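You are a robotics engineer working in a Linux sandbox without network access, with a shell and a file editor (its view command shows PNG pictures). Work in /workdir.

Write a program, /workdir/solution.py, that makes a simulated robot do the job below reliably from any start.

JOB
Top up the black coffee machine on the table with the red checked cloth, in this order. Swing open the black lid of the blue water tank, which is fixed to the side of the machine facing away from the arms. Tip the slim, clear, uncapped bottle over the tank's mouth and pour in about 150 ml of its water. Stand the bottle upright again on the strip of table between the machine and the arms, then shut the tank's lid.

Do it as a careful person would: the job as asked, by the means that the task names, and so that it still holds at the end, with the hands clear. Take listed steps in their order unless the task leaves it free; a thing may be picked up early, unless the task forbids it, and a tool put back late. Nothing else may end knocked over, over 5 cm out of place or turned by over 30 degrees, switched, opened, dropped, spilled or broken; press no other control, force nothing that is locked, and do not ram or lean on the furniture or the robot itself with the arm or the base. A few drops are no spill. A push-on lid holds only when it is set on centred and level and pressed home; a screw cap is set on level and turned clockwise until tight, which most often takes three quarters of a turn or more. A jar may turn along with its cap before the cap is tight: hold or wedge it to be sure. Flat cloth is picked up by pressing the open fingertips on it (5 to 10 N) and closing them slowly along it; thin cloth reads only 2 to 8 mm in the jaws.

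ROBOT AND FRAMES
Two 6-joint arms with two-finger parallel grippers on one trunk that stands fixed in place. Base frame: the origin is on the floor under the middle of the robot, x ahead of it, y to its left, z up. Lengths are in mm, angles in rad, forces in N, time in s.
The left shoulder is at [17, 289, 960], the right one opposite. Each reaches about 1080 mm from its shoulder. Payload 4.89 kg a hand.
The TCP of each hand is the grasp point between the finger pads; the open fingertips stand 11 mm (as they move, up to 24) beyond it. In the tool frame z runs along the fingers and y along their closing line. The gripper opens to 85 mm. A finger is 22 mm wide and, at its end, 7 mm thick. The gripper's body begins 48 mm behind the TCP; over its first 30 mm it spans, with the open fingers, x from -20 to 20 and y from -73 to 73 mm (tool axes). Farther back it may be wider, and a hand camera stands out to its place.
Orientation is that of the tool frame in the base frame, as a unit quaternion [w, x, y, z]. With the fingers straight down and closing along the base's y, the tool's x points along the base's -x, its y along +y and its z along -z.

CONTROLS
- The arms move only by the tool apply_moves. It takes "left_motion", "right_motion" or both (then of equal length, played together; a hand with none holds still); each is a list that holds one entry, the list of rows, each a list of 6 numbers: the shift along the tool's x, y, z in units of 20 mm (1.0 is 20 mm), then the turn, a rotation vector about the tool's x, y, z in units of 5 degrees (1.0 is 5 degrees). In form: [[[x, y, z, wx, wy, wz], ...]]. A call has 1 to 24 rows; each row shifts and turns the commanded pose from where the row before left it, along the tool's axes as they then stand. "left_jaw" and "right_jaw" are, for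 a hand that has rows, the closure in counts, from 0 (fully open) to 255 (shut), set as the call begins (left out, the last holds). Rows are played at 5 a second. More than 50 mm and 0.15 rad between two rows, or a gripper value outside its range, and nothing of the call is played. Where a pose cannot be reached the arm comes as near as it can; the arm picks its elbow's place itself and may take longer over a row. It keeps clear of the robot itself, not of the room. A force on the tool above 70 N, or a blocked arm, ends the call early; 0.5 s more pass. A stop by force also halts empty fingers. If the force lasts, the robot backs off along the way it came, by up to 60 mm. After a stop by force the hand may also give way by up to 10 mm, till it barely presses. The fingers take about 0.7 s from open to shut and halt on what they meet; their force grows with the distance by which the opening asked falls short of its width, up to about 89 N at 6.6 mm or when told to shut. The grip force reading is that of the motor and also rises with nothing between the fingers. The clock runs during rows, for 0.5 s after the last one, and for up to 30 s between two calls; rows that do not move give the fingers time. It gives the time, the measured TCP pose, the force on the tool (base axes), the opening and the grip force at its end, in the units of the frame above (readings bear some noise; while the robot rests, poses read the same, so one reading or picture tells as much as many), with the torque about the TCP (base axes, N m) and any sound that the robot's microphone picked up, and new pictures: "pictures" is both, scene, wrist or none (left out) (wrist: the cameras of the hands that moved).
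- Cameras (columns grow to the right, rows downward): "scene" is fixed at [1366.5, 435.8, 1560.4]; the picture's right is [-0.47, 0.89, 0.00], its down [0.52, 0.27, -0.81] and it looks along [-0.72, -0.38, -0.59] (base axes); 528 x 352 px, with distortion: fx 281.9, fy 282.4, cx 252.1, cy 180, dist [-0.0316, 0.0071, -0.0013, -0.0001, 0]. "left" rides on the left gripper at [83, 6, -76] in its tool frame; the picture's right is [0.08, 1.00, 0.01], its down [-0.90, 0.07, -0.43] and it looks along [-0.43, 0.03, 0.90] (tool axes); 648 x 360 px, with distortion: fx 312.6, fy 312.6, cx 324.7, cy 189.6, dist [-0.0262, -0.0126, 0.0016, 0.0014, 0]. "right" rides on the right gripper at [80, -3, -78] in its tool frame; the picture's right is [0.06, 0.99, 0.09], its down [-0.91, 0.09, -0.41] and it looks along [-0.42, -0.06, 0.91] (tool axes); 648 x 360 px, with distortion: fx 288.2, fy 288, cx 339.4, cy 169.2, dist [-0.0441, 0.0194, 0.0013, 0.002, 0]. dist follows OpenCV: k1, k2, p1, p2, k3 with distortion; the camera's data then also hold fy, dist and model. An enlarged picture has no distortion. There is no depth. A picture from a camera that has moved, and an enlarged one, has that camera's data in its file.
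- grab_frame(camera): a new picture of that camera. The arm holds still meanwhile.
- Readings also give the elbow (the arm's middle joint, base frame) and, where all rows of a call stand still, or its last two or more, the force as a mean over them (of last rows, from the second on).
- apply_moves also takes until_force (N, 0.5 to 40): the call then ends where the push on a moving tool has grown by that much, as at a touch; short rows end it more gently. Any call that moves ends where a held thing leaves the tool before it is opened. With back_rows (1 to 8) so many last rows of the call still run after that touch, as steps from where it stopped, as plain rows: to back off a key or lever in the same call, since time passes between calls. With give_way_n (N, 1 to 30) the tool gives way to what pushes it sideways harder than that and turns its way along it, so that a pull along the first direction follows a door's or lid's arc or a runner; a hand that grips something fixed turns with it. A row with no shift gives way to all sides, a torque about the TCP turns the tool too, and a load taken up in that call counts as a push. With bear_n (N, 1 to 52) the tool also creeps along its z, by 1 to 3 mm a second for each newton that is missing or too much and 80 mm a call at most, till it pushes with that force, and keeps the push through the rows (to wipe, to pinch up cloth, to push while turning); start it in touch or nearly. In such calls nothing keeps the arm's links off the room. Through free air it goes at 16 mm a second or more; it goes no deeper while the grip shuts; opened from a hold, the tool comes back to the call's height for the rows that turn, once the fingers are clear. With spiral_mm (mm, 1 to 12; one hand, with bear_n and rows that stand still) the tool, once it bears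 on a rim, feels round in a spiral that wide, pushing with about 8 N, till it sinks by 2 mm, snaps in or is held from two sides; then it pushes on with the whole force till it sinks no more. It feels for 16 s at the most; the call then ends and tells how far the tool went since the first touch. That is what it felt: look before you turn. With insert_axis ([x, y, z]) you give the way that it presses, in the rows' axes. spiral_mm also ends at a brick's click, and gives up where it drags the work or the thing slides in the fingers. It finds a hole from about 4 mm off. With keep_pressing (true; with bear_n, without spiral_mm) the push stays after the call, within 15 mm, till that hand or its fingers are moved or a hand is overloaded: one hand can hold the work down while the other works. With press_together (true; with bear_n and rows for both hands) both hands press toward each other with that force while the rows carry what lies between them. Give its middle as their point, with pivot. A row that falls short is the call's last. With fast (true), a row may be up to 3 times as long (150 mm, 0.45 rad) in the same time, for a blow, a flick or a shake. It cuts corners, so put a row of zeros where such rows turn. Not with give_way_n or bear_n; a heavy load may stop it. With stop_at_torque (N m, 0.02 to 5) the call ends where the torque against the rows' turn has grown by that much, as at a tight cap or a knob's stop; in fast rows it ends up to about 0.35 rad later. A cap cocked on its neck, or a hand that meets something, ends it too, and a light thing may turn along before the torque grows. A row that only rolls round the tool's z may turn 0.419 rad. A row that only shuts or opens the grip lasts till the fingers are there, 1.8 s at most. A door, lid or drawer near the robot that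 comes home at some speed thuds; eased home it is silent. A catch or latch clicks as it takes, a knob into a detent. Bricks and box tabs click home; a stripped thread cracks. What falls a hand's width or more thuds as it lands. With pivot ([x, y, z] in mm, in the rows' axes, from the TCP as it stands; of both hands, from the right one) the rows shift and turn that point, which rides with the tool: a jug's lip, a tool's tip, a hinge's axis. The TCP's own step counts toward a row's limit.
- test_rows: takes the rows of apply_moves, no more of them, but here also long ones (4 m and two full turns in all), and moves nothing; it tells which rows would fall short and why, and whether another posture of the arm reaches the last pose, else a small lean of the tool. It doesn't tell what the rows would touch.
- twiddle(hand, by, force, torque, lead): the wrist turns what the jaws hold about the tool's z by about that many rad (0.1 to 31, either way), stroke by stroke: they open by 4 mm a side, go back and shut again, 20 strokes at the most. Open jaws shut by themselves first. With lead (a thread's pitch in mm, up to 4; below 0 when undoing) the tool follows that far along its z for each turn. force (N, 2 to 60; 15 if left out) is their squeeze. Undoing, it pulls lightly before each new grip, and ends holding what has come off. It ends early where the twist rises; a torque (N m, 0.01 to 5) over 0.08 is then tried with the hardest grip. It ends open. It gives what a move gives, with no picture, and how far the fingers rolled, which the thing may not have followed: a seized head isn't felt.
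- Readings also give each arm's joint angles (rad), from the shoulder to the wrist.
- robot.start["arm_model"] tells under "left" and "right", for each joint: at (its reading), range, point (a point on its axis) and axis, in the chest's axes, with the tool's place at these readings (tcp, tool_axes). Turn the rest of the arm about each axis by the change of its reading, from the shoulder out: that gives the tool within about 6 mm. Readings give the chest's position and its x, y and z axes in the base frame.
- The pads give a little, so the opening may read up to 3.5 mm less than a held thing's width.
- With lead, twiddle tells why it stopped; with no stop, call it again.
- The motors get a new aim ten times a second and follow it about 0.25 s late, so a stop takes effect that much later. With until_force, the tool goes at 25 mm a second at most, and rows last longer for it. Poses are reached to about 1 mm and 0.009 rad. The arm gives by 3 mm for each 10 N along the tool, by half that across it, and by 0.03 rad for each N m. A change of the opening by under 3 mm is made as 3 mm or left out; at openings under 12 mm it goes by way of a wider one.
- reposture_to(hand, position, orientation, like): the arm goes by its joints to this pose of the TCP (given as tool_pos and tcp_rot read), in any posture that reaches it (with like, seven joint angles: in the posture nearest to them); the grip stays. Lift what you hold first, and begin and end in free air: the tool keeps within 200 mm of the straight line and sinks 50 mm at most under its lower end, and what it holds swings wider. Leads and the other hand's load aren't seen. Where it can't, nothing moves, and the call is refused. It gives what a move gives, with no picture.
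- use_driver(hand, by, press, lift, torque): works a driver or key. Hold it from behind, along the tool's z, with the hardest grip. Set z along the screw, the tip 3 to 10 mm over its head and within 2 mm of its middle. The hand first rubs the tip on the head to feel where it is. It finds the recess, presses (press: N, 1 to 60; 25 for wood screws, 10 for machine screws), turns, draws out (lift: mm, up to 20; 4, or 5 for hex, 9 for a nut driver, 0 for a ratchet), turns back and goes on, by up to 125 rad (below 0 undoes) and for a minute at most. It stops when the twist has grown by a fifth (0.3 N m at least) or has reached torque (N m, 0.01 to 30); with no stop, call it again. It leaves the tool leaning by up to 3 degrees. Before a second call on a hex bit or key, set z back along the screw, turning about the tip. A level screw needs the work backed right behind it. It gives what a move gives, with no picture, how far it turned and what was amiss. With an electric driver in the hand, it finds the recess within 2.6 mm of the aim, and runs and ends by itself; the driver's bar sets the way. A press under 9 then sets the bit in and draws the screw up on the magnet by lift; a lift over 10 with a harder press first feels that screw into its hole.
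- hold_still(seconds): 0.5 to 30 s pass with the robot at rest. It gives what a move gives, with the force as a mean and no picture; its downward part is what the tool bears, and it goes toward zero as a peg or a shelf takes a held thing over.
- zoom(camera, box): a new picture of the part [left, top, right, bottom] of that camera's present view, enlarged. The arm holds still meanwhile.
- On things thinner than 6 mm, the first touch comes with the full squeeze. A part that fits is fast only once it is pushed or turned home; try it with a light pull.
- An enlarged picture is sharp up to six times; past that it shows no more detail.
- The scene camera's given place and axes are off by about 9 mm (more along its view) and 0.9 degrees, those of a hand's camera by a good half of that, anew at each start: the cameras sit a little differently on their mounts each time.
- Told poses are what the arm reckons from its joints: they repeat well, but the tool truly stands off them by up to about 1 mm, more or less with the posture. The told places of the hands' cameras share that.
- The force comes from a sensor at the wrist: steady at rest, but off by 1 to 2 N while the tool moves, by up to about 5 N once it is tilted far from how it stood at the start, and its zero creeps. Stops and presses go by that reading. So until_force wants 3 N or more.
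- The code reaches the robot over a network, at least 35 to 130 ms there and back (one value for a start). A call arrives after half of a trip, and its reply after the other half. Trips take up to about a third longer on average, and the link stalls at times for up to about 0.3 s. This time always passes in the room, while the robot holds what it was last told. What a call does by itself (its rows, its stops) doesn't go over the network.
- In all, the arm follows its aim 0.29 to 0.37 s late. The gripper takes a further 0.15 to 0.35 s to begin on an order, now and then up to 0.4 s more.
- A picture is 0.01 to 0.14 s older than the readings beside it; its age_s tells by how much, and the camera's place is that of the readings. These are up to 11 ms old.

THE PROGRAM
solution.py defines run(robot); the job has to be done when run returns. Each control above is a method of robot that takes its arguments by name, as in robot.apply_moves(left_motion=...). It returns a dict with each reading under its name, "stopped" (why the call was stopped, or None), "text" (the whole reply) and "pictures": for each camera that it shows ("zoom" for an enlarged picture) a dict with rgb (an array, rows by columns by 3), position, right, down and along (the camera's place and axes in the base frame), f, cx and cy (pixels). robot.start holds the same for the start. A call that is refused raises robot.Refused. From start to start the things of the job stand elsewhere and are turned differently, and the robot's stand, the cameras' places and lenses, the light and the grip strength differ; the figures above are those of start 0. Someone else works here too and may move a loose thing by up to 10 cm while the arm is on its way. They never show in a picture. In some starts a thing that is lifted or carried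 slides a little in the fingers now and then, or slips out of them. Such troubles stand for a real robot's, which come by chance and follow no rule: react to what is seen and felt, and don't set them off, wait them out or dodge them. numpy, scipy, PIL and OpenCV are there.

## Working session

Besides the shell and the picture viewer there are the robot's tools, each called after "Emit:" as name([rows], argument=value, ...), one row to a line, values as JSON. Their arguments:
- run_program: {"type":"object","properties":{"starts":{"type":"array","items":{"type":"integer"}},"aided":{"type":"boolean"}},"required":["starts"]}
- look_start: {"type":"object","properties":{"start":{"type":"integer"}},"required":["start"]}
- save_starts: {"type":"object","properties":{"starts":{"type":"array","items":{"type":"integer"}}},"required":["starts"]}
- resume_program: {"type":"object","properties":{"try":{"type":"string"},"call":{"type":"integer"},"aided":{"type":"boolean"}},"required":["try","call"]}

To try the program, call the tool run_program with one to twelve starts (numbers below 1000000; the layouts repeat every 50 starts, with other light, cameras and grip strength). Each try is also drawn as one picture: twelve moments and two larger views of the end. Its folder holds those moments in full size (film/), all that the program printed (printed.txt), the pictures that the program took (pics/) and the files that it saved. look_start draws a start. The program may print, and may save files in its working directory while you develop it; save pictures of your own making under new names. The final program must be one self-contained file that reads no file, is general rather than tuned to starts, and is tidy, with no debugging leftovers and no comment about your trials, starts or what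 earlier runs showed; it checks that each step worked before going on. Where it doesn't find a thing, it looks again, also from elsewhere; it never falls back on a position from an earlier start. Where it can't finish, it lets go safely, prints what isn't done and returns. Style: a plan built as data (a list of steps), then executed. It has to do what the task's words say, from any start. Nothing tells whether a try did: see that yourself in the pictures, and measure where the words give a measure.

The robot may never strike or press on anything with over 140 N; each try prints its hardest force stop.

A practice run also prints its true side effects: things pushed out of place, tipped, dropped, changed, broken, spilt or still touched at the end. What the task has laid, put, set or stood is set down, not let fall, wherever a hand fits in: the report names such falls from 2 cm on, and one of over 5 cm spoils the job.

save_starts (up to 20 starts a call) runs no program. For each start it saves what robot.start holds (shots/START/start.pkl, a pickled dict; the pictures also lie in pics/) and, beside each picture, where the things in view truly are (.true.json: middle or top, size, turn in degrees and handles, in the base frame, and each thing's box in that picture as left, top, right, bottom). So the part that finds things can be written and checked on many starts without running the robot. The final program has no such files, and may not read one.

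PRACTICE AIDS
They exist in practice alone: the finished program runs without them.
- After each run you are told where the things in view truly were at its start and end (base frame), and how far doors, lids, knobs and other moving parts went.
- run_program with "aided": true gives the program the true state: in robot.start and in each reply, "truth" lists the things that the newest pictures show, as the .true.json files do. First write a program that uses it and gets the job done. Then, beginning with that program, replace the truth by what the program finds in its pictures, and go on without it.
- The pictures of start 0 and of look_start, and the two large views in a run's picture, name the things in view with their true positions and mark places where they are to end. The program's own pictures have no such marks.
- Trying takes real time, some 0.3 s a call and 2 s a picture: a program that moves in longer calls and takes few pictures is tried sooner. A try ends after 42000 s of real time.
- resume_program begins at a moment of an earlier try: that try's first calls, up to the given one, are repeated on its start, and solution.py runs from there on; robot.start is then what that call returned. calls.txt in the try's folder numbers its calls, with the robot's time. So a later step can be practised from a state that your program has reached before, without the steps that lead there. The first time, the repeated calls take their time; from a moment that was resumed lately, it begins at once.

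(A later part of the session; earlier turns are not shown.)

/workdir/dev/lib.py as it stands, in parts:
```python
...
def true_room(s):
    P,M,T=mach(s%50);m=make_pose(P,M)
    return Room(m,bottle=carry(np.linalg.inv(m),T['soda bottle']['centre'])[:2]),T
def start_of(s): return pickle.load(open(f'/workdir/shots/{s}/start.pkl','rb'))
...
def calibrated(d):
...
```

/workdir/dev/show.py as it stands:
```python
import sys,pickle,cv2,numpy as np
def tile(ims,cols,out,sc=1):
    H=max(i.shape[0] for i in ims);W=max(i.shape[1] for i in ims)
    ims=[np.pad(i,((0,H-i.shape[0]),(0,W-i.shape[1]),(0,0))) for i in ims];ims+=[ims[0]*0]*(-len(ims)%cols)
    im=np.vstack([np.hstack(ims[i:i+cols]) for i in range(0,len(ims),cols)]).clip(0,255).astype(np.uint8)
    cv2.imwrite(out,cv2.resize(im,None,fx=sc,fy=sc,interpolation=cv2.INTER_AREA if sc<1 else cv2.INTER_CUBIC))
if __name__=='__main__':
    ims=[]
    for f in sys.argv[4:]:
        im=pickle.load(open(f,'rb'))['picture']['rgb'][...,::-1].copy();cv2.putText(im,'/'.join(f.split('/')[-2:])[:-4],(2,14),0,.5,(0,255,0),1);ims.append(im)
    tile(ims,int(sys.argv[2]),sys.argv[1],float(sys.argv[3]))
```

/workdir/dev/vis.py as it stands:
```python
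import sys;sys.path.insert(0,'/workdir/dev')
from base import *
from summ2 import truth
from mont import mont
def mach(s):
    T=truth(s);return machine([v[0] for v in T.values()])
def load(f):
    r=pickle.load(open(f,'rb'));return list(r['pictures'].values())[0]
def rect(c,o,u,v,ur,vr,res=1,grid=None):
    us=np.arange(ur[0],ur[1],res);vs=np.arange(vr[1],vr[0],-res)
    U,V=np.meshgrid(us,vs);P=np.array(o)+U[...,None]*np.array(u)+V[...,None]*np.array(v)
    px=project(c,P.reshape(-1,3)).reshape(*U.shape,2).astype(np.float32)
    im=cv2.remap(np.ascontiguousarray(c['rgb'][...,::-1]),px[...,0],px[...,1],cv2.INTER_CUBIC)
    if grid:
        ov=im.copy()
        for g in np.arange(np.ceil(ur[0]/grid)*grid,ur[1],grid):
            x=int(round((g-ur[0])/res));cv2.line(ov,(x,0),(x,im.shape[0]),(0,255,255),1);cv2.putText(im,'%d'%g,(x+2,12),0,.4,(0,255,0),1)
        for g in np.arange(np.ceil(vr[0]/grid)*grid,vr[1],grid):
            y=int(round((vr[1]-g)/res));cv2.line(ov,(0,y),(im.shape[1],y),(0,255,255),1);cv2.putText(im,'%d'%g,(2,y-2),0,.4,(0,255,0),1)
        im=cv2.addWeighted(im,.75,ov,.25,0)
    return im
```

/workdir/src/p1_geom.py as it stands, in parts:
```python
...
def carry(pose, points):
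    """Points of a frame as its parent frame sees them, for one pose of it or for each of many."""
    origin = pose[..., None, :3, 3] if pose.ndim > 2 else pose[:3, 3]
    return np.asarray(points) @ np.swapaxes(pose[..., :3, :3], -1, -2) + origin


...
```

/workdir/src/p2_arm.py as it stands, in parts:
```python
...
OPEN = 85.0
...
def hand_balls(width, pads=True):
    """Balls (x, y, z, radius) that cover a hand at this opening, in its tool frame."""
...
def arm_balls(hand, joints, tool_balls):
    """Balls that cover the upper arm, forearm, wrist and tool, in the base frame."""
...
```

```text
38 grip 0.29 slide [0.9  0.82 0.81 0.12 2.32 0.4 ] err [-1.42 -0.47 -1.56  0.54] first [-1.66  0.5  -2.07  0.39] 79.2
WATER [101.  97.] [0.12 0.09] expected 150 fill [234. 244.] poured 145.0 tilt 98.0 extra -0.9
Poured 145 ml.
-- pour 150 ml into the tank True 2099 316.2
39 grip 0.17 slide [ 0.57  1.27 -0.14  0.1  -1.1   0.38] err [-0.85 -1.85 -0.73 -1.18] first [-1.31 -0.43 -1.33 -0.12] 79.2
   stop 346.8 stopped in row 10 (left hand): the force on the tool changed by as much as was asked; the commanded pose now lies on the row's line, as far along as the tool got
jaw 85.3 0.1 [-0.24  3.51  1.67]
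40 sees_bottle [0.6] [-141.61 -315.38] err [-0.43  2.67] 
-- stand the bottle on the strip True 126 354.4
   heard 400.9 heard: click
-- shut the tank's lid True 160 404.3
-- move the hands clear True 15 409.2
The job is done.

start 113: the program ran to its end; ended at 531 s after 365 calls; force stops 0; side effects: none; picture: runs/017_start113/film.png
truly, at the start (base frame, mm): water tank lid middle [801.0, -169.0, 1054.0], turned to -0.0 degrees (shut 0.0, open 80.0); soda bottle middle [795.0, 285.0, 811.0], turned 88.0 degrees; coffee machine water tank middle [798.0, -164.0, 916.0], turned 120.0 degrees; coffee table top [644.0, 174.0, 713.0], turned 30.0 degrees; wooden stirrer middle [652.0, 23.0, 1146.0], turned -150.0 degrees; sugar sachet middle [647.0, 22.0, 1130.0], turned -148.0 degrees; sugar sachet middle [657.0, 28.0, 1142.0], turned -147.0 degrees; sugar sachet middle [654.0, 26.0, 1136.0], turned -151.0 degrees; wooden stirrer middle [658.0, 12.0, 1146.0], turned -150.0 degrees; sugar sachet middle [650.0, 24.0, 1124.0], turned -146.0 degrees; sugar sachet middle [646.0, 21.0, 1112.0], turned -149.0 degrees; sugar sachet middle [641.0, 18.0, 1106.0], turned -150.0 degrees; sugar sachet middle [652.0, 25.0, 1118.0], turned -146.0 degrees; wooden stirrer middle [664.0, 2.0, 1146.0], turned -150.0 degrees; sugar sachet middle [664.0, -14.0, 1142.0], turned -153.0 degrees; wooden stirrer middle [670.0, -9.0, 1146.0], turned -150.0 degrees
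truly, at the end (base frame, mm): water tank lid middle [801.0, -169.0, 1054.0], turned to 0.0 degrees (shut 0.0, open 80.0); soda bottle middle [723.0, 219.0, 811.0], turned 22.0 degrees; coffee machine water tank middle [798.0, -164.0, 916.0], turned 120.0 degrees; coffee table top [644.0, 174.0, 713.0], turned 30.0 degrees
truly, parts that move: water tank lid turns from 0 (shut) to 80 (open) degrees: -0 at the start, -0 to 80 on the way, 0 at the end; coffee machine power switch turns from 0 (shut) to 90 (open) degrees: 90 at the start, 90 to 90 on the way, 90 at the end; small coffee button slides from 0 (shut) to 4 (open) mm: -0 at the start, -0 to -0 on the way, -0 at the end; capsule flap turns from 0 (shut) to 85 (open) degrees: -0 at the start, -0 to -0 on the way, -0 at the end; hot water button slides from 0 (shut) to 4 (open) mm: -0 at the start, -0 to -0 on the way, -0 at the end; large coffee button slides from 0 (shut) to 4 (open) mm: -0 at the start, -0 to -0 on the way, -0 at the end; used capsule drawer slides from 0 (shut) to 100 (open) mm: 0 at the start, 0 to 0 on the way, 0 at the end
ind_bottle [0.38 0.34] [-193.59 -333.37] err [-3.06  4.04] 
13 sees_bottle [0.48] [-191.3  -335.03] err [-0.77  2.39] 
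14 sees_bottle [0.38] [-190.24 -334.85] err [0.29 2.57] 
empty [-0.96 -2.16 -3.56]
jaw 79.5 70.5 [ 1.57 -1.57 -1.73]
lifted [ 0.72 -3.53 -8.68]
15 grip 0.38 slide [-1.75  0.88  3.76  0.25 -0.04 -0.54] err [ 1.2   0.51 -1.81 -0.7 ] first [-2.96 -0.27 -1.81 -0.21] 79.5
   stop 237.1 stopped in row 11 (left hand): the force on the tool changed by as much as was asked; the commanded pose now lies on the row's line, as far along as the tool got
jaw 85.3 0.0 [ 0.31 -3.56 -4.65]
16 sees_bottle [0.61] [ 203.28 -235.23] err [-0.3  2.1] 
17 find_bottle [0.53] [ 202.37 -240.16] err [-1.21 -2.83] 
18 find_bottle [0.47 0.44] [ 201.64 -239.28] err [-1.94 -1.94] 
19 sees_bottle [0.44] [ 201.41 -240.48] err [-2.17 -3.14] 
20 sees_bottle [0.5] [ 201.68 -238.15] err [-1.9  -0.82] 
empty [-3.74  6.01  1.85]
jaw 78.3 67.3 [-3.78  6.46  3.75]
lifted [-2.87  7.03 -3.58]
-- pick up the bottle True 293 296.4
26 grip 0.24 slide [-0.99 -0.82 -0.01  0.09 -0.4  -0.19] err [-1.52 -0.48 -0.55  0.37] first [-1.99  0.38 -1.43  0.17] 78.3
WATER [270. 276.] [0.21 0.08] expected 0 fill [270. 276.] poured 0.0 tilt 0.0 extra 0.0
32 grip 0.23 slide [-1.63 -1.06  1.31  0.03  0.   -0.05] err [-0.91 -0.26 -1.39  0.08] first [-2.78  0.81 -2.32  0.02] 78.3
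WATER [205. 449.] [0.16 0.02] expected 60 fill [270. 276.] poured 66.0 tilt 89.5 extra 0.0
38 grip 0.22 slide [-1.47 -0.94  1.55 -0.05  0.09  0.11] err [-0.88 -0.49 -1.09 -0.02] first [-2.89  0.43 -1.78  0.09] 78.3
WATER [138. 136.] [0.18 0.02] expected 126 fill [270. 276.] poured 133.0 tilt 93.1 extra -0.3
44 grip 0.23 slide [-1.72 -0.96  1.29 -0.06  0.33  0.13] err [-0.13 -0.38 -0.61 -0.67] first [-1.97  0.56 -1.64 -0.54] 78.3
WATER [122. 125.] [0.18 0.03] expected 150 fill [270. 276.] poured 149.0 tilt 95.7 extra -0.8
Poured 149 ml.
-- pour 150 ml into the tank True 2239 421.8
45 grip 0.31 slide [-2.84 -1.63  3.69  0.25  0.11 -0.52] err [ 1.77 -1.22 -1.6  -0.18] first [-2.75  0.51 -2.61  0.38] 78.3
   stop 468.6 stopped in row 13 (right hand): the force on the tool changed by as much as was asked; the commanded pose now lies on the row's line, as far along as the tool got
jaw 85.3 0.1 [-1.57  5.57 -0.01]
46 sees_bottle [0.36] [ -98.6 -316.5] err [-3.45 -0.15] 
-- stand the bottle on the strip True 158 476.0
   heard 523.2 heard: click
-- shut the tank's lid True 133 526.6
-- move the hands clear True 10 530.9
The job is done.

start 118: the program ran to its end; ended at 400 s after 296 calls; force stops 0; side effects: none; picture: runs/017_start118/film.png
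truly, at the start (base frame, mm): water tank lid middle [729.0, -37.0, 1054.0], turned to -0.0 degrees (shut 0.0, open 80.0); soda bottle middle [425.0, 115.0, 811.0], turned -46.0 degrees; coffee machine water tank middle [724.0, -37.0, 916.0], turned 176.0 degrees; coffee table top [357.0, 24.0, 713.0], turned 86.0 degrees; wooden stirrer middle [487.0, -55.0, 1146.0], turned -93.0 degrees; paper cup middle [509.0, 49.0, 1125.0], turned 49.0 degrees; sugar sachet middle [486.0, -48.0, 1142.0], turned -90.0 degrees; wooden stirrer middle [499.0, -55.0, 1146.0], turned -93.0 degrees; sugar sachet middle [485.0, -50.0, 1136.0], turned -94.0 degrees; sugar sachet middle [485.0, -59.0, 1130.0], turned -92.0 degrees; wooden stirrer middle [511.0, -56.0, 1146.0], turned -94.0 degrees; sugar sachet middle [485.0, -55.0, 1124.0], turned -90.0 degrees; wooden stirrer middle [523.0, -57.0, 1146.0], turned -93.0 degrees; sugar sachet middle [485.0, -52.0, 1118.0], turned -90.0 degrees; sugar sachet middle [525.0, -65.0, 1142.0], turned -97.0 degrees; sugar sachet middle [485.0, -60.0, 1112.0], turned -93.0 degrees
truly, at the end (base frame, mm): water tank lid middle [729.0, -37.0, 1054.0], turned to -0.0 degrees (shut 0.0, open 80.0); soda bottle middle [365.0, 136.0, 811.0], turned -74.0 degrees; coffee machine water tank middle [724.0, -37.0, 916.0], turned 176.0 degrees
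truly, parts that move: water tank lid turns from 0 (shut) to 80 (open) degrees: -0 at the start, -0 to 80 on the way, -0 at the end; small coffee button slides from 0 (shut) to 4 (open) mm: -0 at the start, -0 to -0 on the way, -0 at the end; capsule flap turns from 0 (shut) to 85 (open) degrees: -0 at the start, -0 to -0 on the way, -0 at the end; large coffee button slides from 0 (shut) to 4 (open) mm: -0 at the start, -0 to -0 on the way, -0 at the end; hot water button slides from 0 (shut) to 4 (open) mm: -0 at the start, -0 to -0 on the way, -0 at the end; coffee machine power switch turns from 0 (shut) to 90 (open) degrees: 90 at the start, 90 to 90 on the way, 90 at the end; used capsule drawer slides from 0 (shut) to 100 (open) mm: 0 at the start, 0 to 0 on the way, 0 at the end
fit 3 0.10 [ 2.03  0.35 -7.13]
fit 7 0.31 [-0.4  -1.93  0.97]
fit 11 0.44 [-0.12 -1.76  0.92]
10 survey [0.43 0.25 0.55 0.35 0.22 0.24 0.1  0.28] [ -99.79 -253.99] err [0.32 2.64] 
-- find the machine and the bottle True 158 73.7
   stop 144.8 stopped in row 18 (right hand): the force on the tool changed by as much as was asked; the commanded pose now lies on the row's line, as far along as the tool got
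-- open the tank's lid True 192 156.2
leg left [ 0.97  0.   -0.22 75.  ] [-120. -317.] [ -1.27 -19.43   1.51   0.  ]
11 find_bottle [0.6] [ -99.91 -257.36] err [ 0.2  -0.73] 
12 find_bottle [0.59 0.67] [ -99.85 -257.07] err [ 0.26 -0.43] 
13 sees_bottle [0.68] [-100.28 -256.68] err [-0.17 -0.05] 
14 sees_bottle [0.72] [ -99.53 -256.67] err [ 0.58 -0.03] 
empty [-1.74  0.4   1.88]
jaw 77.2 52.8 [1.05 0.5  3.5 ]
lifted [-1.05 -0.25 -2.26]
-- pick up the bottle True 92 194.6
20 grip 0.38 slide [-0.98 -0.62 -2.04  0.01 -1.04  0.03] err [-0.86  0.7  -0.07  0.21] first [0.93 0.09 0.45 0.12] 77.2
WATER [260. 265.] [0.26 0.25] expected 0 fill [260. 265.] poured 0.0 tilt 0.0 extra 0.0
26 grip 0.37 slide [-2.56  0.1  -3.49 -0.24  0.91 -0.93] err [-2.84  0.01 -0.86 -1.01] first [ 1.5  -0.27  0.83  0.01] 77.2
WATER [177. 190.] [0.19 0.24] expected 60 fill [260. 265.] poured 78.0 tilt 89.9 extra 0.0
32 grip 0.37 slide [-1.47 -0.58 -2.16 -0.19  1.61 -0.69] err [-1.58  0.71 -0.   -0.83] first [ 1.52 -0.16  0.91 -0.02] 77.2
WATER [138. 147.] [0.19 0.27] expected 134 fill [260. 265.] poured 120.0 tilt 94.1 extra -1.1
38 grip 0.37 slide [-1.14 -0.66 -1.88 -0.17  1.42 -0.61] err [-1.47 -0.01 -0.22 -0.52] first [ 1.18 -0.92  0.44  0.17] 77.2
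WATER [109. 113.] [0.17 0.25] expected 147 fill [260. 265.] poured 152.0 tilt 95.8 extra -0.1
Poured 152 ml.
-- pour 150 ml into the tank True 2208 302.5
39 grip 0.27 slide [-1.11 -1.45 -1.77 -0.22  0.43 -0.84] err [-0.85  1.13 -0.    0.9 ] first [ 1.3  -0.67  0.67  0.32] 77.2
   stop 334.9 stopped in row 11 (left hand): the force on the tool changed by as much as was asked; the commanded pose now lies on the row's line, as far along as the tool got
jaw 85.3 0.0 [0.1  0.62 2.58]
40 sees_bottle [0.61] [-118.99 -317.31] err [-1.74  0.54] 
-- stand the bottle on the strip True 119 342.2
   heard 391.5 heard: click
-- shut the tank's lid True 144 394.9
-- move the hands clear True 12 399.7
The job is done.

start 125: the program ran to its end; ended at 695 s after 459 calls; force stops 0; side effects: none; picture: runs/017_start125/film.png
truly, at the start (base frame, mm): water tank lid middle [657.0, -130.0, 1072.0], turned to 12.3 degrees (shut 0.0, open 80.0); soda bottle middle [586.0, 256.0, 816.0], turned 39.0 degrees; coffee machine water tank middle [654.0, -126.0, 922.0], turned 131.0 degrees; coffee table top [437.0, 176.0, 719.0], turned 41.0 degrees; wooden stirrer middle [473.0, 29.0, 1152.0], turned -138.0 degrees; sugar sachet middle [477.0, 35.0, 1148.0], turned -135.0 degrees; sugar sachet middle [475.0, 33.0, 1142.0], turned -139.0 degrees; wooden stirrer middle [481.0, 20.0, 1152.0], turned -138.0 degrees; sugar sachet middle [469.0, 27.0, 1136.0], turned -137.0 degrees; sugar sachet middle [472.0, 30.0, 1130.0], turned -135.0 degrees; wooden stirrer middle [489.0, 11.0, 1152.0], turned -139.0 degrees; sugar sachet middle [474.0, 32.0, 1124.0], turned -135.0 degrees; sugar sachet middle [468.0, 26.0, 1118.0], turned -138.0 degrees; wooden stirrer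 middle [497.0, 2.0, 1152.0], turned -138.0 degrees; sugar sachet middle [464.0, 23.0, 1112.0], turned -138.0 degrees; sugar sachet middle [492.0, -5.0, 1148.0], turned -142.0 degrees
truly, at the end (base frame, mm): water tank lid middle [657.0, -129.0, 1059.0], turned to 0.0 degrees (shut 0.0, open 80.0); soda bottle middle [467.0, 204.0, 816.0], turned 17.0 degrees; coffee machine water tank middle [654.0, -126.0, 922.0], turned 131.0 degrees; coffee table top [437.0, 176.0, 719.0], turned 41.0 degrees
truly, parts that move: water tank lid turns from 0 (shut) to 80 (open) degrees: 12.3 at the start, 0 to 80 on the way, 0 at the end; coffee machine power switch turns from 0 (shut) to 90 (open) degrees: 90 at the start, 90 to 90 on the way, 90 at the end; hot water button slides from 0 (shut) to 4 (open) mm: -0 at the start, -0 to -0 on the way, -0 at the end; large coffee button slides from 0 (shut) to 4 (open) mm: -0 at the start, -0 to -0 on the way, -0 at the end; small coffee button slides from 0 (shut) to 4 (open) mm: -0 at the start, -0 to -0 on the way, -0 at the end; capsule flap turns from 0 (shut) to 85 (open) degrees: -0 at the start, -0 to -0 on the way, -0 at the end; used capsule drawer slides from 0 (shut) to 100 (open) mm: 0 at the start, 0 to 0 on the way, 0 at the end
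 -2.78] 
28 sees_bottle [0.63] [ 205.78 -339.74] err [0.78 0.33] 
29 sees_bottle [0.73] [ 205.39 -340.08] err [ 0.39 -0.02] 
empty [ 1.64 -0.29 -1.37]
jaw 77.5 51.2 [ 2.04 -0.68 -0.59]
lifted [ 1.72 -0.23 -5.19]
-- pick up the bottle True 408 393.3
35 grip 0.36 slide [ 1.36 -0.61  0.16 -0.08  1.98 -0.16] err [ 0.99  0.55 -0.39 -0.52] first [-0.04 -0.04 -1.56 -0.18] 76.8
WATER [270. 237.] [0.2  0.13] expected 0 fill [255. 239.] poured 0.0 tilt 0.0 extra 0.0
41 grip 0.33 slide [ 3.78 -0.98 -2.6  -0.03 -3.88 -0.07] err [ 0.79  0.07  0.11 -0.  ] first [ 2.35 -0.9  -4.29 -0.88] 76.0
WATER [214. 178.] [0.19 0.14] expected 60 fill [255. 239.] poured 60.0 tilt 90.8 extra 0.0
47 grip 0.36 slide [ 4.21 -0.79 -2.37 -0.08 -3.5  -0.15] err [ 1.1   0.38 -0.2  -0.11] first [ 2.23 -0.38 -4.91 -1.2 ] 76.0
WATER [146. 113.] [0.17 0.21] expected 120 fill [255. 239.] poured 122.0 tilt 94.3 extra 0.0
53 grip 0.35 slide [ 3.74 -0.71 -2.68 -0.1  -4.19 -0.21] err [0.66 0.3  0.56 0.16] first [ 2.34 -0.36 -3.82 -1.15] 76.0
WATER [120.  87.] [0.16 0.22] expected 148 fill [255. 239.] poured 150.0 tilt 96.7 extra -0.1
Poured 150 ml.
-- pour 150 ml into the tank True 2057 521.2
54 grip 0.17 slide [ 1.7   0.34 -7.04 -0.03 -6.59 -0.06] err [-5.17 -0.8   0.29 -1.44] first [ 1.84 -0.45 -4.1  -3.16] 76.0
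   stop 564.8 stopped in row 9 (right hand): the force on the tool changed by as much as was asked; the commanded pose now lies on the row's line, as far along as the tool got
jaw 85.2 0.0 [ 1.21  0.19 -1.22]
55 sees_bottle [0.65] [ 203.74 -344.91] err [0.54 0.23] 
leg left [  1.     0.    -0.09 105.  ] [ -45. -317.] None
56 find_bottle [0.74] [ 206.86 -343.99] err [3.66 1.15] 
57 find_bottle [0.72 0.68] [ 206.12 -344.4 ] err [2.93 0.74] 
58 sees_bottle [0.74] [ 200.36 -345.8 ] err [-2.84 -0.66] 
59 sees_bottle [0.69] [ 200.45 -345.63] err [-2.75 -0.49] 
empty [ 1.26 -1.14 -0.6 ]
jaw 79.5 58.0 [ 1.81 -0.82 -0.3 ]
lifted [ 1.17 -1.61 -2.83]
60 grip 0.45 slide [-0.06  1.39 -0.65  0.    0.19  0.  ] err [-2.59 -1.64  0.2  -0.16] first [-1.96 -0.25  0.2  -0.13] 79.5
   stop 636.6 stopped in row 11 (left hand): the force on the tool changed by as much as was asked; the commanded pose now lies on the row's line, as far along as the tool got
jaw 85.2 0.0 [ 1.13 -1.44 -0.16]
61 sees_bottle [0.73] [ -47.82 -318.07] err [-2.   -0.39] 
-- stand the bottle on the strip True 313 644.3
   heard 687.3 heard: click
-- shut the tank's lid True 120 690.8
-- move the hands clear True 11 695.3
The job is done.

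start 112: the program ran to its end; ended at 413 s after 297 calls; force stops 0; side effects: none; picture: runs/017_start112/film.png
truly, at the start (base frame, mm): water tank lid middle [755.0, -17.0, 1062.0], turned to -0.0 degrees (shut 0.0, open 80.0); soda bottle middle [384.0, 168.0, 819.0], turned 45.0 degrees; coffee machine water tank middle [749.0, -17.0, 924.0], turned 179.0 degrees; coffee table top [380.0, 26.0, 721.0], turned 89.0 degrees; wooden stirrer middle [514.0, -46.0, 1154.0], turned -91.0 degrees; sugar sachet middle [512.0, -39.0, 1150.0], turned -88.0 degrees; sugar sachet middle [512.0, -50.0, 1138.0], turned -89.0 degrees; sugar sachet middle [512.0, -42.0, 1144.0], turned -92.0 degrees; wooden stirrer middle [526.0, -46.0, 1154.0], turned -91.0 degrees; sugar sachet middle [512.0, -46.0, 1132.0], turned -87.0 degrees; sugar sachet middle [512.0, -52.0, 1120.0], turned -90.0 degrees; sugar sachet middle [512.0, -44.0, 1126.0], turned -88.0 degrees; wooden stirrer middle [538.0, -46.0, 1154.0], turned -91.0 degrees; sugar sachet middle [512.0, -57.0, 1114.0], turned -91.0 degrees; sugar sachet middle [552.0, -55.0, 1150.0], turned -94.0 degrees; wooden stirrer middle [550.0, -47.0, 1154.0], turned -91.0 degrees
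truly, at the end (base frame, mm): water tank lid middle [755.0, -17.0, 1062.0], turned to 0.0 degrees (shut 0.0, open 80.0); soda bottle middle [382.0, 170.0, 819.0], turned 44.0 degrees; coffee machine water tank middle [749.0, -17.0, 924.0], turned 179.0 degrees; coffee table top [380.0, 26.0, 721.0], turned 89.0 degrees
truly, parts that move: water tank lid turns from 0 (shut) to 80 (open) degrees: -0 at the start, -0 to 80 on the way, 0 at the end; small coffee button slides from 0 (shut) to 4 (open) mm: -0 at the start, -0 to -0 on the way, -0 at the end; coffee machine power switch turns from 0 (shut) to 90 (open) degrees: 90 at the start, 90 to 90 on the way, 90 at the end; capsule flap turns from 0 (shut) to 85 (open) degrees: -0 at the start, -0 to -0 on the way, -0 at the end; large coffee button slides from 0 (shut) to 4 (open) mm: -0 at the start, -0 to -0 on the way, -0 at the end; hot water button slides from 0 (shut) to 4 (open) mm: -0 at the start, -0 to -0 on the way, -0 at the end; used capsule drawer slides from 0 (shut) to 100 (open) mm: 0 at the start, 0 to 0 on the way, 0 at the end
fit 3 0.10 [ 0.98  2.31 -1.85]
fit 7 0.17 [-0.19 -1.31 -0.12]
fit 11 0.45 [ 0.17 -1.05 -0.59]
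10 survey [0.3  0.41 0.3  0.17 0.37 0.37 0.38 0.4 ] [-144.88 -316.84] err [0.98 0.03] 
-- find the machine and the bottle True 200 86.9
   stop 150.1 stopped in row 6 (right hand): the force on the tool changed by as much as was asked; the commanded pose now lies on the row's line, as far along as the tool got
-- open the tank's lid True 180 160.3
leg left [ 0.95  0.   -0.33 75.  ] [-144.88 -316.84] [-1.42 -1.64  1.32  2.71]
11 find_bottle [0.62] [-142.37 -318.92] err [ 3.49 -2.04] 
12 find_bottle [0.59 0.43] [-143.67 -317.78] err [ 2.19 -0.9 ] 
13 sees_bottle [0.61] [-145.48 -316.81] err [0.38 0.06] 
14 sees_bottle [0.6] [-145.6  -316.85] err [0.26 0.03] 
empty [-0.2   3.16  2.65]
jaw 79.6 49.5 [-0.47  3.79  2.96]
lifted [-0.44  2.92 -1.01]
-- pick up the bottle True 90 199.4
20 grip 0.37 slide [-0.21  1.94  1.67 -0.3   2.22 -0.83] err [ 0.12 -2.38 -1.8  -0.99] first [-0.56 -0.77 -1.03 -0.03] 79.6
WATER [252. 244.] [0.14 0.45] expected 0 fill [251. 244.] poured 0.0 tilt 0.0 extra 0.0
26 grip 0.37 slide [-0.27  1.75  1.43 -0.29  1.88 -0.79] err [ 0.2  -2.16 -1.87 -0.91] first [-0.36 -0.72 -1.13 -0.04] 79.6
WATER [200. 190.] [0.13 0.41] expected 60 fill [251. 244.] poured 53.0 tilt 90.8 extra 0.0
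32 grip 0.36 slide [-0.22  1.82  1.52 -0.25  1.41 -0.68] err [ 0.45 -2.49 -1.26 -0.84] first [-0.37 -0.94 -0.55 -0.11] 79.6
WATER [143. 127.] [0.11 0.36] expected 113 fill [251. 244.] poured 116.0 tilt 93.8 extra 0.5
38 grip 0.36 slide [-0.66  1.56  1.14 -0.27  1.93 -0.74] err [ 0.01 -2.36 -1.39 -0.77] first [-0.1  -1.11 -0.39  0.07] 79.6
WATER [109.  94.] [0.09 0.31] expected 146 fill [251. 244.] poured 149.0 tilt 96.5 extra 0.3
Poured 149 ml.
-- pour 150 ml into the tank True 2252 312.9
39 grip 0.21 slide [-1.12  0.79 -0.2  -0.11 -0.11 -0.25] err [-0.45 -0.47 -1.57  0.62] first [ 0.06  0.22 -0.58  0.61] 79.6
   stop 345.2 stopped in row 12 (left hand): the force on the tool changed by as much as was asked; the commanded pose now lies on the row's line, as far along as the tool got
jaw 85.3 0.1 [-1.17  2.43  2.97]
40 sees_bottle [0.56] [-146.68 -318.72] err [1.14 0.19] 
-- stand the bottle on the strip True 118 352.6
   heard 402.4 heard: click
-- shut the tank's lid True 139 405.9
-- move the hands clear True 16 412.9
The job is done.

start 114: the program ran to its end; ended at 418 s after 311 calls; force stops 0; side effects: none; picture: runs/017_start114/film.png
truly, at the start (base frame, mm): water tank lid middle [941.0, 234.0, 1070.0], turned to 6.4 degrees (shut 0.0, open 80.0); soda bottle middle [676.0, -158.0, 821.0], turned 165.0 degrees; coffee machine water tank middle [941.0, 229.0, 926.0], turned -93.0 degrees; coffee table top [884.0, -139.0, 723.0], turned 177.0 degrees
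truly, at the end (base frame, mm): water tank lid middle [941.0, 234.0, 1064.0], turned to 0.0 degrees (shut 0.0, open 80.0); soda bottle middle [695.0, -129.0, 821.0], turned 173.0 degrees; coffee machine water tank middle [941.0, 229.0, 926.0], turned -93.0 degrees; coffee table top [884.0, -139.0, 723.0], turned 177.0 degrees
truly, parts that move: water tank lid turns from 0 (shut) to 80 (open) degrees: 6.4 at the start, 0 to 80 on the way, 0 at the end; capsule flap turns from 0 (shut) to 85 (open) degrees: -0 at the start, -0 to -0 on the way, -0 at the end; small coffee button slides from 0 (shut) to 4 (open) mm: -0 at the start, -0 to -0 on the way, -0 at the end; large coffee button slides from 0 (shut) to 4 (open) mm: -0 at the start, -0 to -0 on the way, -0 at the end; hot water button slides from 0 (shut) to 4 (open) mm: -0 at the start, -0 to -0 on the way, -0 at the end; coffee machine power switch turns from 0 (shut) to 90 (open) degrees: 90 at the start, 90 to 90 on the way, 90 at the end; used capsule drawer slides from 0 (shut) to 100 (open) mm: 0 at the start, 0 to 0 on the way, 0 at the end
fit 3 0.09 [-1.25  0.79  2.27]
fit 7 0.16 [ 0.5  -0.69  0.76]
fit 11 0.32 [ 0.08 -0.65  1.05]
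10 survey [0.2  0.45 0.4  0.33 0.3  0.52 0.37 0.25] [-211.24 -348.08] err [ 1.09 -0.04] 
-- find the machine and the bottle True 152 76.4
   stop 143.7 stopped in row 17 (left hand): the force on the tool changed by as much as was asked; the commanded pose now lies on the row's line, as far along as the tool got
-- open the tank's lid True 167 153.2
leg left [ -0.95   0.    -0.33 105.  ] [-195. -317.] [-1.97 -0.3   1.75  0.  ]
11 find_bottle [0.71] [-210.37 -349.07] err [ 1.96 -1.03] 
12 find_bottle [0.7  0.58] [-208.34 -349.9 ] err [ 3.99 -1.86] 
13 sees_bottle [0.69] [-215.13 -345.87] err [-2.8   2.16] 
14 sees_bottle [0.67] [-213.59 -346.99] err [-1.25  1.05] 
empty [-1.98  1.36  2.36]
jaw 79.2 46.5 [-1.4   0.11  2.67]
lifted [-0.45  0.13 -2.3 ]
-- pick up the bottle True 88 196.1
20 grip 0.30 slide [-0.93 -1.98 -1.64  0.09  0.22 -0.26] err [-3.71 -1.05  1.09 -0.11] first [-2.43  0.97 -0.33  0.2 ] 79.2
WATER [244. 242.] [0.06 0.08] expected 0 fill [244. 242.] poured 0.0 tilt 0.0 extra 0.0
26 grip 0.29 slide [-1.17 -2.1  -0.58 -0.01  1.2   0.04] err [-3.14 -1.19  0.88  0.2 ] first [-2.81  0.9  -0.48  0.37] 79.2
WATER [285. 185.] [0.09 0.09] expected 60 fill [244. 242.] poured 61.0 tilt 91.0 extra 0.0
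32 grip 0.27 slide [-1.16 -1.7  -1.59  0.07  0.2  -0.2 ] err [-3.99 -0.47  1.05 -0.12] first [-2.83  1.25 -0.57  0.12] 79.2
WATER [109. 114.] [0.14 0.09] expected 121 fill [244. 242.] poured 131.0 tilt 94.6 extra -0.1
38 grip 0.27 slide [-1.23 -1.98 -1.68  0.07  0.17 -0.18] err [-4.04 -0.79  1.33  0.01] first [-2.83  1.21 -0.39  0.23] 78.8
WATER [88. 94.] [0.17 0.07] expected 150 fill [244. 242.] poured 154.0 tilt 97.4 extra -0.8
Poured 154 ml.
-- pour 150 ml into the tank True 1953 310.1
39 grip 0.35 slide [-2.38 -0.89  1.66 -0.14  0.69  0.42] err [ 0.37 -0.21  1.94 -0.05] first [-1.88  0.62  0.2   0.48] 78.8
   stop 351.6 stopped in row 12 (left hand): the force on the tool changed by as much as was asked; the commanded pose now lies on the row's line, as far along as the tool got
jaw 85.2 0.0 [-0.18  0.48  1.82]
40 sees_bottle [0.6] [-191.22 -321.58] err [ 3.63 -3.48] 
-- stand the bottle on the strip True 147 358.7
   heard 410.1 heard: click
-- shut the tank's lid True 158 413.3
-- move the hands clear True 11 417.8
The job is done.
```

```bash
cd /workdir && cut -c1-210 runs/017_start101/printed.txt | sed 's/the force on the tool changed.*/touch/' | head -62; echo; cut -c1-200 runs/017_start105/printed.txt | sed 's/the force on the tool changed.*/touch/'| head -22; echo;  cut -c1-200 runs/017_start125/printed.txt | sed 's/the force on the tool changed.*/touch/'| head -42
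```

```text
fit 3 0.09 [ 4.94 -1.93 -0.09]
   stop 23.2 stopped in row 21 (left hand): the arm was blocked (forearm on something outside); the commanded pose is now the measured one
Could not find the machine and the bottle: the left arm did not get through: stopped in row 21 (left hand): the arm was blocked (forearm on something outside); the commanded pose is now the measured one.
fit 3 0.11 [ 6.37 -0.5   0.16]
fit 7 0.21 [ 0.71 -0.18 -0.18]
fit 11 0.40 [ 0.77 -0.74  0.3 ]
14 survey [0.21 0.3  0.43 0.07 0.07 0.29 0.03 0.26] [-173.62 -346.71] err [-3.48  1.25] 
-- find the machine and the bottle True 199 98.7
   stop 166.2 stopped in row 17 (right hand): touch
-- open the tank's lid True 168 176.2
leg left [  0.91   0.    -0.42 105.  ] [ 205. -339.] None
leg right [ 0.95  0.   -0.33 75.  ] [ 205. -339.] [-1.37  0.13 -0.62  0.  ]
leg left [  0.91   0.    -0.42 105.  ] [ -95. -317.] None
15 find_bottle [0.46] [-169.25 -343.7 ] err [0.9  4.26] 
16 find_bottle [0.41 0.36] [-170.02 -348.11] err [ 0.12 -0.15] 
17 sees_bottle [0.5] [-170.   -346.45] err [0.14 1.51] 
18 sees_bottle [0.46] [-169.87 -346.19] err [0.27 1.77] 
empty [-0.26 -0.21  3.63]
jaw 76.0 57.4 [-0.81 -0.25  3.7 ]
lifted [-0.23 -0.95 -0.91]
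19 grip 0.45 slide [ -7.41  -1.98 -15.89  -0.16  -6.43  -0.4 ] err [-18.11   1.5   -4.61  -2.16] first [ 0.78 -0.39 -4.6   3.53] 76.0
   stop 236.5 stopped in row 8 (left hand): touch
jaw 85.2 0.0 [ 1.56 -0.88  4.46]
20 sees_bottle [0.6] [ 185.99 -350.16] err [1.47 0.67] MOVED [-20.47 -11.83]
21 find_bottle [0.51] [ 187.58 -350.78] err [3.06 0.05] 
22 find_bottle [0.48 0.51] [ 188.12 -350.58] err [3.59 0.25] 
23 find_bottle [0.44] [ 182.09 -352.66] err [-2.44 -1.83] 
24 find_bottle [0.38 0.49] [ 181.66 -352.65] err [-2.87 -1.82] 
25 sees_bottle [0.47] [ 183.2  -352.01] err [-1.33 -1.18] 
26 sees_bottle [0.55] [ 184.11 -350.9 ] err [-0.42 -0.07] 
empty [-2.44 -3.56  4.38]
jaw 79.2 57.3 [-2.44 -3.8   5.15]
lifted [-2.4  -3.67 -0.25]
-- pick up the bottle True 272 299.9
32 grip 0.33 slide [-2.06  0.31 -1.8  -0.    0.01 -0.01] err [-4.66 -0.57 -0.38  0.05] first [-2.29 -0.27  0.97  0.04] 78.0
WATER [251. 287.] [0.13 0.32] expected 0 fill [270. 287.] poured 0.0 tilt 0.0 extra 0.0
38 grip 0.32 slide [-2.1   0.36 -1.74 -0.02  0.17 -0.06] err [-4.15 -0.71 -1.02  0.27] first [-1.75 -0.37  0.4   0.19] 78.0
WATER [184. 220.] [0.15 0.37] expected 60 fill [270. 287.] poured 68.0 tilt 89.2 extra 0.0
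44 grip 0.33 slide [-2.17  0.12 -1.8  -0.02 -0.26 -0.06] err [-4.06  0.13 -0.66  0.23] first [-1.76  0.22  0.8   0.2 ] 78.0
WATER [130. 156.] [0.13 0.28] expected 128 fill [270. 287.] poured 133.0 tilt 92.9 extra -0.4
50 grip 0.31 slide [-0.67 -0.25 -0.9  -0.09  1.14 -0.25] err [-3.3   0.01  0.07  0.54] first [-1.77 -0.35  0.45  0.16] 77.2
WATER [119. 138.] [0.12 0.26] expected 150 fill [270. 287.] poured 150.0 tilt 95.3 extra -0.8
Poured 150 ml.
-- pour 150 ml into the tank True 2138 423.5
51 grip 0.22 slide [-1.04  1.74 -1.98 -0.35 13.71 -0.74] err [-8.53 -1.29 -9.2  -7.65] first [-2.91  0.24 -7.74  3.9 ] 76.0
   stop 458.7 stopped in row 20 (right hand): the arm was blocked (forearm on something outside); the commanded pose is now the measured one
Could not stand the bottle on the strip: the bottle did not meet the table at the expected height.
52 grip 0.17 slide [ 38.25   0.89 -13.31  -0.37  17.57  -0.72] err [-6.4  0.2 31.2  4.1] first [-2.    0.88 -8.01 -5.69] 76.0
   stop 477.1 stopped in row 24 (right hand): touch
jaw 85.2 0.1 [-2.74 -4.19  4.99]
53 sees_bottle [0.3] [ 197.6  -241.16] err [-1.48 -1.55] 
leg left [ -0.91   0.    -0.42 105.  ] [-195. -317.] None
Could not stand the bottle on the strip: the left hand has no room at the bottle's place.
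54 find_bottle [0.22] [ 201.75 -239.3 ] err [2.68 0.31] 
55 find_bottle [0.21 0.47] [ 201.35 -239.98] err [ 2.28 -0.36] 
leg left [ -0.91   0.    -0.42 105.  ] [-195. -317.] None
56 find_bottle [0.46] [ 193.48 -243.2 ] err [-5.6  -3.59] 
57 find_bottle [0.36 0.51] [ 195.22 -240.03] err [-3.86 -0.42] 
58 sees_bottle [0.4] [ 201.71 -238.51] err [2.63 1.1 ] 
59 sees_bottle [0.35] [ 199.06 -242.16] err [-0.02 -2.55] 
empty [-1.26  0.11  1.67]
jaw 78.0 51.4 [-2.2   0.7   3.97]

fit 3 0.11 [ 0.75 -3.35  4.7 ]
fit 7 0.15 [-0.96 -0.63 -0.56]
fit 11 0.38 [-1.32 -0.24  0.05]
10 survey [0.32 0.2  0.12 0.56 0.2  0.44 0.29 0.41] [-217.61 -325.13] err [ 3.01 -1.8 ] 
-- find the machine and the bottle True 232 97.4
   stop 174.7 stopped in row 15 (right hand): touch
-- open the tank's lid True 218 183.1
leg left [ 0.95  0.   -0.33 75.  ] [-195. -317.] [-1.39 -2.33  1.42  0.  ]
11 find_bottle [0.58] [-217.29 -325.47] err [ 3.33 -2.14] 
12 find_bottle [0.57 0.56] [-217.05 -325.45] err [ 3.57 -2.11] 
13 sees_bottle [0.7] [-219.83 -322.4 ] err [0.79 0.93] 
14 sees_bottle [0.59] [-221.45 -321.97] err [-0.83  1.36] 
   stop 211.6 stopped in row 11 (left hand): touch
jaw 85.3 0.1 [-1.02  0.14  2.44]
Could not pick up the bottle: something is in the way at the bottle.
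leg left [ 0.95  0.   -0.33 75.  ] [-195. -317.] [-1.4   0.54  1.23  0.  ]
15 find_bottle [0.62] [-217.51 -325.45] err [ 3.11 -2.12] 
16 find_bottle [0.6  0.78] [-218.42 -324.99] err [ 2.2  -1.66] 
17 sees_bottle [0.7] [-220.53 -322.41] err [0.09 0.92] 
18 sees_bottle [0.65] [-221.01 -322.05] err [-0.39  1.29] 
empty [0.22 0.94 2.96]
jaw 79.2 74.7 [0.02 0.38 3.51]

fit 3 0.09 [-1.32 -2.2   3.25]
   stop 44.4 stopped in row 15 (left hand): the arm was blocked (upper arm on something outside); the commanded pose is now the measured one
Could not find the machine and the bottle: the left arm did not get through: stopped in row 15 (left hand): the arm was blocked (upper arm on something outside); the commanded pose is now the measured
fit 3 0.13 [-4.04 -0.61  4.55]
fit 7 0.29 [ 0.61  0.82 -1.15]
fit 11 0.36 [-0.07  0.5  -0.48]
15 survey [0.32 0.49 0.68 0.11 0.22 0.13 0.2  0.33] [-168.62 -278.27] err [ 0.86 -0.23] 
-- find the machine and the bottle True 260 129.9
   stop 207.0 stopped in row 6 (right hand): touch
-- open the tank's lid True 190 215.8
leg left [ -0.91   0.    -0.42 105.  ] [ 205. -339.] None
leg right [ -0.91   0.    -0.42 105.  ] [ 205. -339.] [-1.26  0.05 -0.63  0.08]
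leg left [  1.     0.    -0.09 105.  ] [ -45. -317.] None
16 find_bottle [0.73] [-167.92 -277.04] err [1.56 1.  ] 
17 find_bottle [0.71 0.54] [-168.71 -276.81] err [0.78 1.24] 
18 sees_bottle [0.81] [-171.18 -280.53] err [-1.7  -2.48] 
19 sees_bottle [0.75] [-171.94 -280.57] err [-2.45 -2.52] 
empty [ 0.99 -0.14  0.32]
jaw 79.5 57.7 [0.05 0.37 0.54]
lifted [ 0.95 -0.62 -3.76]
20 grip 0.41 slide [ 0.64 -0.48 -1.38 -0.09 -0.46  0.2 ] err [-3.32 -0.84 -0.03 -0.82] first [-1.86 -0.39 -0.01 -0.32] 79.5
   stop 284.1 stopped in row 11 (left hand): touch
jaw 85.2 0.1 [ 1.   -0.64  0.35]
21 sees_bottle [0.56] [ 204.56 -336.56] err [3.13 3.02] 
22 find_bottle [0.66] [ 201.46 -342.24] err [ 0.03 -2.65] 
23 find_bottle [0.65 0.72] [ 201.77 -341.14] err [ 0.34 -1.55] 
24 sees_bottle [0.59] [ 202.23 -340.19] err [ 0.81 -0.6 ] 
25 sees_bottle [0.55] [ 202.09 -339.65] err [ 0.66 -0.07] 
empty [ 1.76 -0.51 -1.57]
jaw 77.5 50.3 [ 2.49 -1.12  1.03]
   stop 339.1 stopped in row 12 (right hand): the held thing left the tool; the commanded pose is now the measured one
jaw 85.2 0.0 [ 0.85  0.17 -1.3 ]
Could not pick up the bottle: the bottle did not stay in the hand.
leg right [  0.91   0.    -0.42 105.  ] [ 205. -339.] [-1.07 -0.89 -1.4   0.44]
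leg left [  1.     0.    -0.09 105.  ] [ -45. -317.] None
26 find_bottle [0.82] [ 206.31 -342.33] err [ 1.31 -2.26] 
27 find_bottle [0.81 0.93] [ 206.27 -342.84] err [ 1.27 -2.78] 
28 sees_bottle [0.63] [ 205.78 -339.74] err [0.78 0.33] 
29 sees_bottle [0.73] [ 205.39 -340.08] err [ 0.39 -0.02] 
empty [ 1.64 -0.29 -1.37]
jaw 77.5 51.2 [ 2.04 -0.68 -0.59]
lifted [ 1.72 -0.23 -5.19]
```

View /workdir/runs/017_start101/film.png

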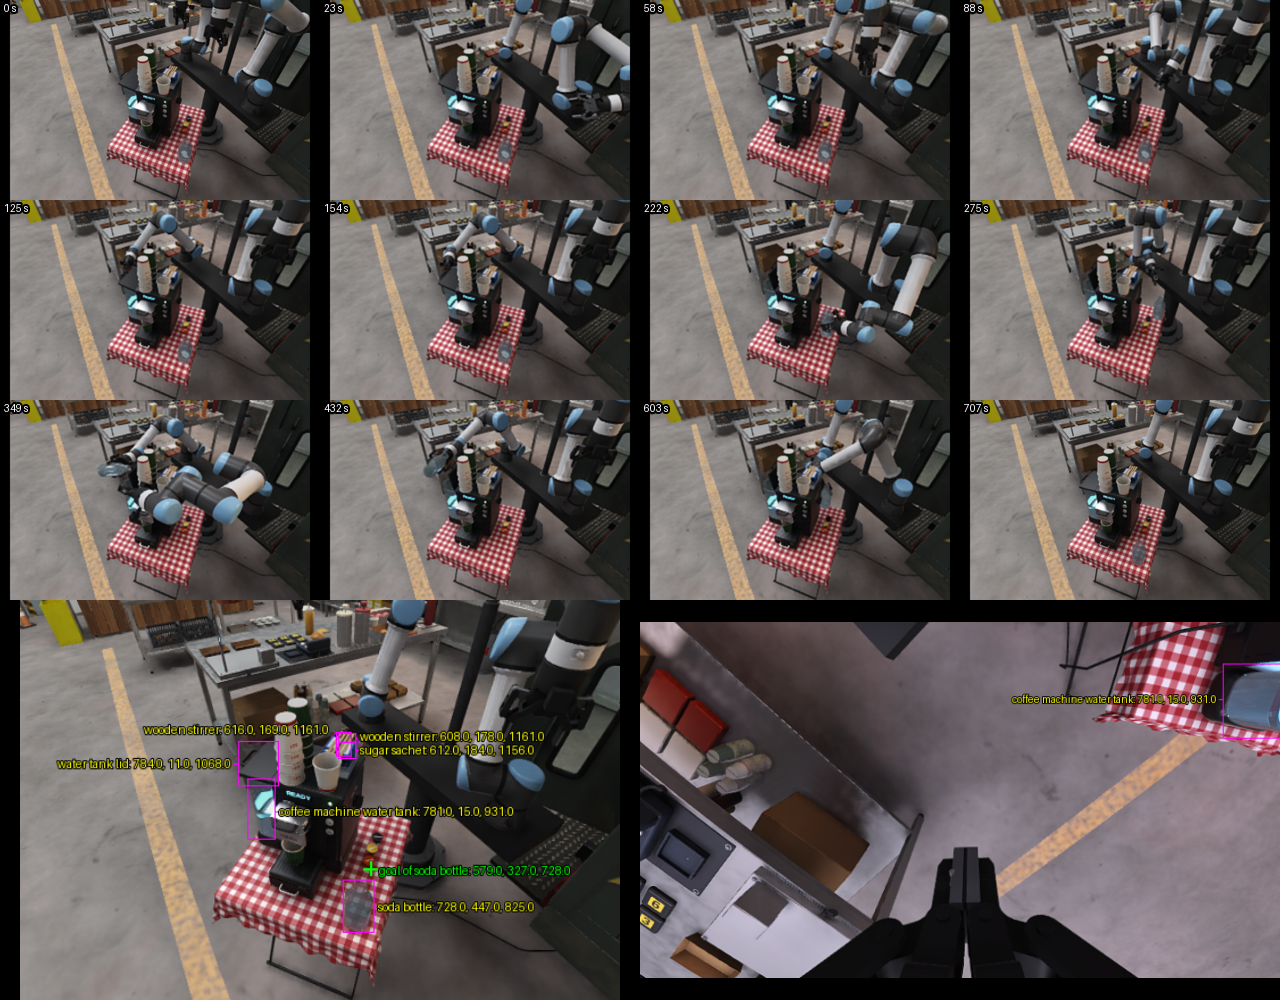

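```bash
cd /workdir/dev && export OMP_NUM_THREADS=1 OPENBLAS_NUM_THREADS=1 && python3 -c "
from lib import *
for d,k in (('017_start101',3),('017_start125',4)):
    R,m,mo=calibrated(d);r=R[k];q=np.delete(r['reading']['left_joint angles'],2);print(d,r['file'],r['reading']['t'],q)
    u,f,w,t=arm_balls('left',q,hand_balls(OPEN))
    for n,b in(('upper',u[[3,6,8,9,11]]),('fore',f[[0,2,5]]),('wrist',w[[0,2,5]])):print(n,np.c_[b[:,:3],carry(np.linalg.inv(m),b[:,:3])].round())
for s in range(30):
    room,T=true_room(s);B=np.linalg.inv(room.machine);print(s,B[:2,3].round(),round(np.degrees(np.arctan2(B[1,0],B[0,0]))),end=' | ')
ims=[]
for s in (1,13,25,51,0,14,5,9,3):
    im=start_of(s)['pictures']['scene']['rgb'][...,::-1].copy();cv2.putText(im,str(s),(2,14),0,.5,(0,255,0),1);ims.append(im)
tile(ims,3,'/workdir/pics/a.png',1.2)
"; ls ../shots | tr '\n' ' '
```

```text
017_start101 /workdir/runs/017_start101/003_survey_left.pkl 17.1 [-0.81 -0.31  2.44  1.8   0.73 -0.32]
upper [[ 145.  309. 1027.  347. -575.  -48.]
 [ 108.  271. 1189.  399. -568.  115.]
 [  84.  246. 1298.  433. -563.  223.]
 [  78.  222. 1364.  453. -548.  290.]
 [ -23.  319. 1364.  471. -687.  290.]]
fore [[  16.  364. 1327.  413. -698.  253.]
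 [  79.  429. 1271.  323. -710.  196.]
 [ 173.  527. 1186.  188. -728.  112.]]
wrist [[ 192.  574. 1157.  144. -752.   82.]
 [ 264.  504. 1157.  131. -653.   82.]
 [ 362.  542. 1125.   31. -621.   51.]]
017_start125 /workdir/runs/017_start125/004_survey_left.pkl 31.3 [-0.3   0.49  1.51  1.39  0.79  1.8 ]
upper [[ 132.  298. 1022.  143. -609.  -45.]
 [ 209.  322. 1173.   70. -577.  107.]
 [ 260.  338. 1274.   21. -555.  207.]
 [ 295.  336. 1336.   -4. -531.  269.]
 [ 253.  470. 1336.  -61. -659.  269.]]
fore [[ 313.  491. 1307. -120. -635.  240.]
 [ 406.  520. 1263. -209. -595.  197.]
 [ 545.  564. 1197. -343. -536.  131.]]
wrist [[ 588.  596. 1175. -396. -532.  108.]
 [ 618.  501. 1175. -355. -441.  108.]
 [ 710.  482. 1118. -412. -366.   52.]]
0 [-612.  268.] -34 | 1 [ 651. -423.] 141 | 2 [-614.  195.] -32 | 3 [-595.  265.] -38 | 4 [  24. -662.] 103 | 5 [  13. -591.] 99 | 6 [  60. -752.] 105 | 7 [  31. -722.] 95 | 8 [  40. -636.] 96 | 9 [-647.  257.] -32 | 10 [ 116. -644.] 94 | 11 [  29. -713.] 95 | 12 [  27. -697.] 91 | 13 [ 639. -491.] 150 | 14 [-895. -225.] 3 | 15 [  19. -660.] 93 | 16 [ -35. -687.] 92 | 17 [  -5. -738.] 104 | 18 [  41. -672.] 94 | 19 [-469. -621.] 48 | 20 [-831. -117.] 3 | 21 [  72. -692.] 101 | 22 [  33. -650.] 103 | 23 [  86. -624.] 97 | 24 [-610.  253.] -32 | 25 [ 439. -474.] 139 | 26 [ 101. -627.] 97 | 27 [-609.  267.] -30 | 28 [-873. -210.] 5 | 29 [  31. -702.] 93 | 0 1 10 1010 1011 1012 1013 1014 11 12 13 14 15 16 17 18 19 2 20 21 22 23 24 25 26 27 28 29 3 4 5 50 50019 50020 50025 50028 51 52 53 54 55 56 57 58 59 6 7 8 9 900029 
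```

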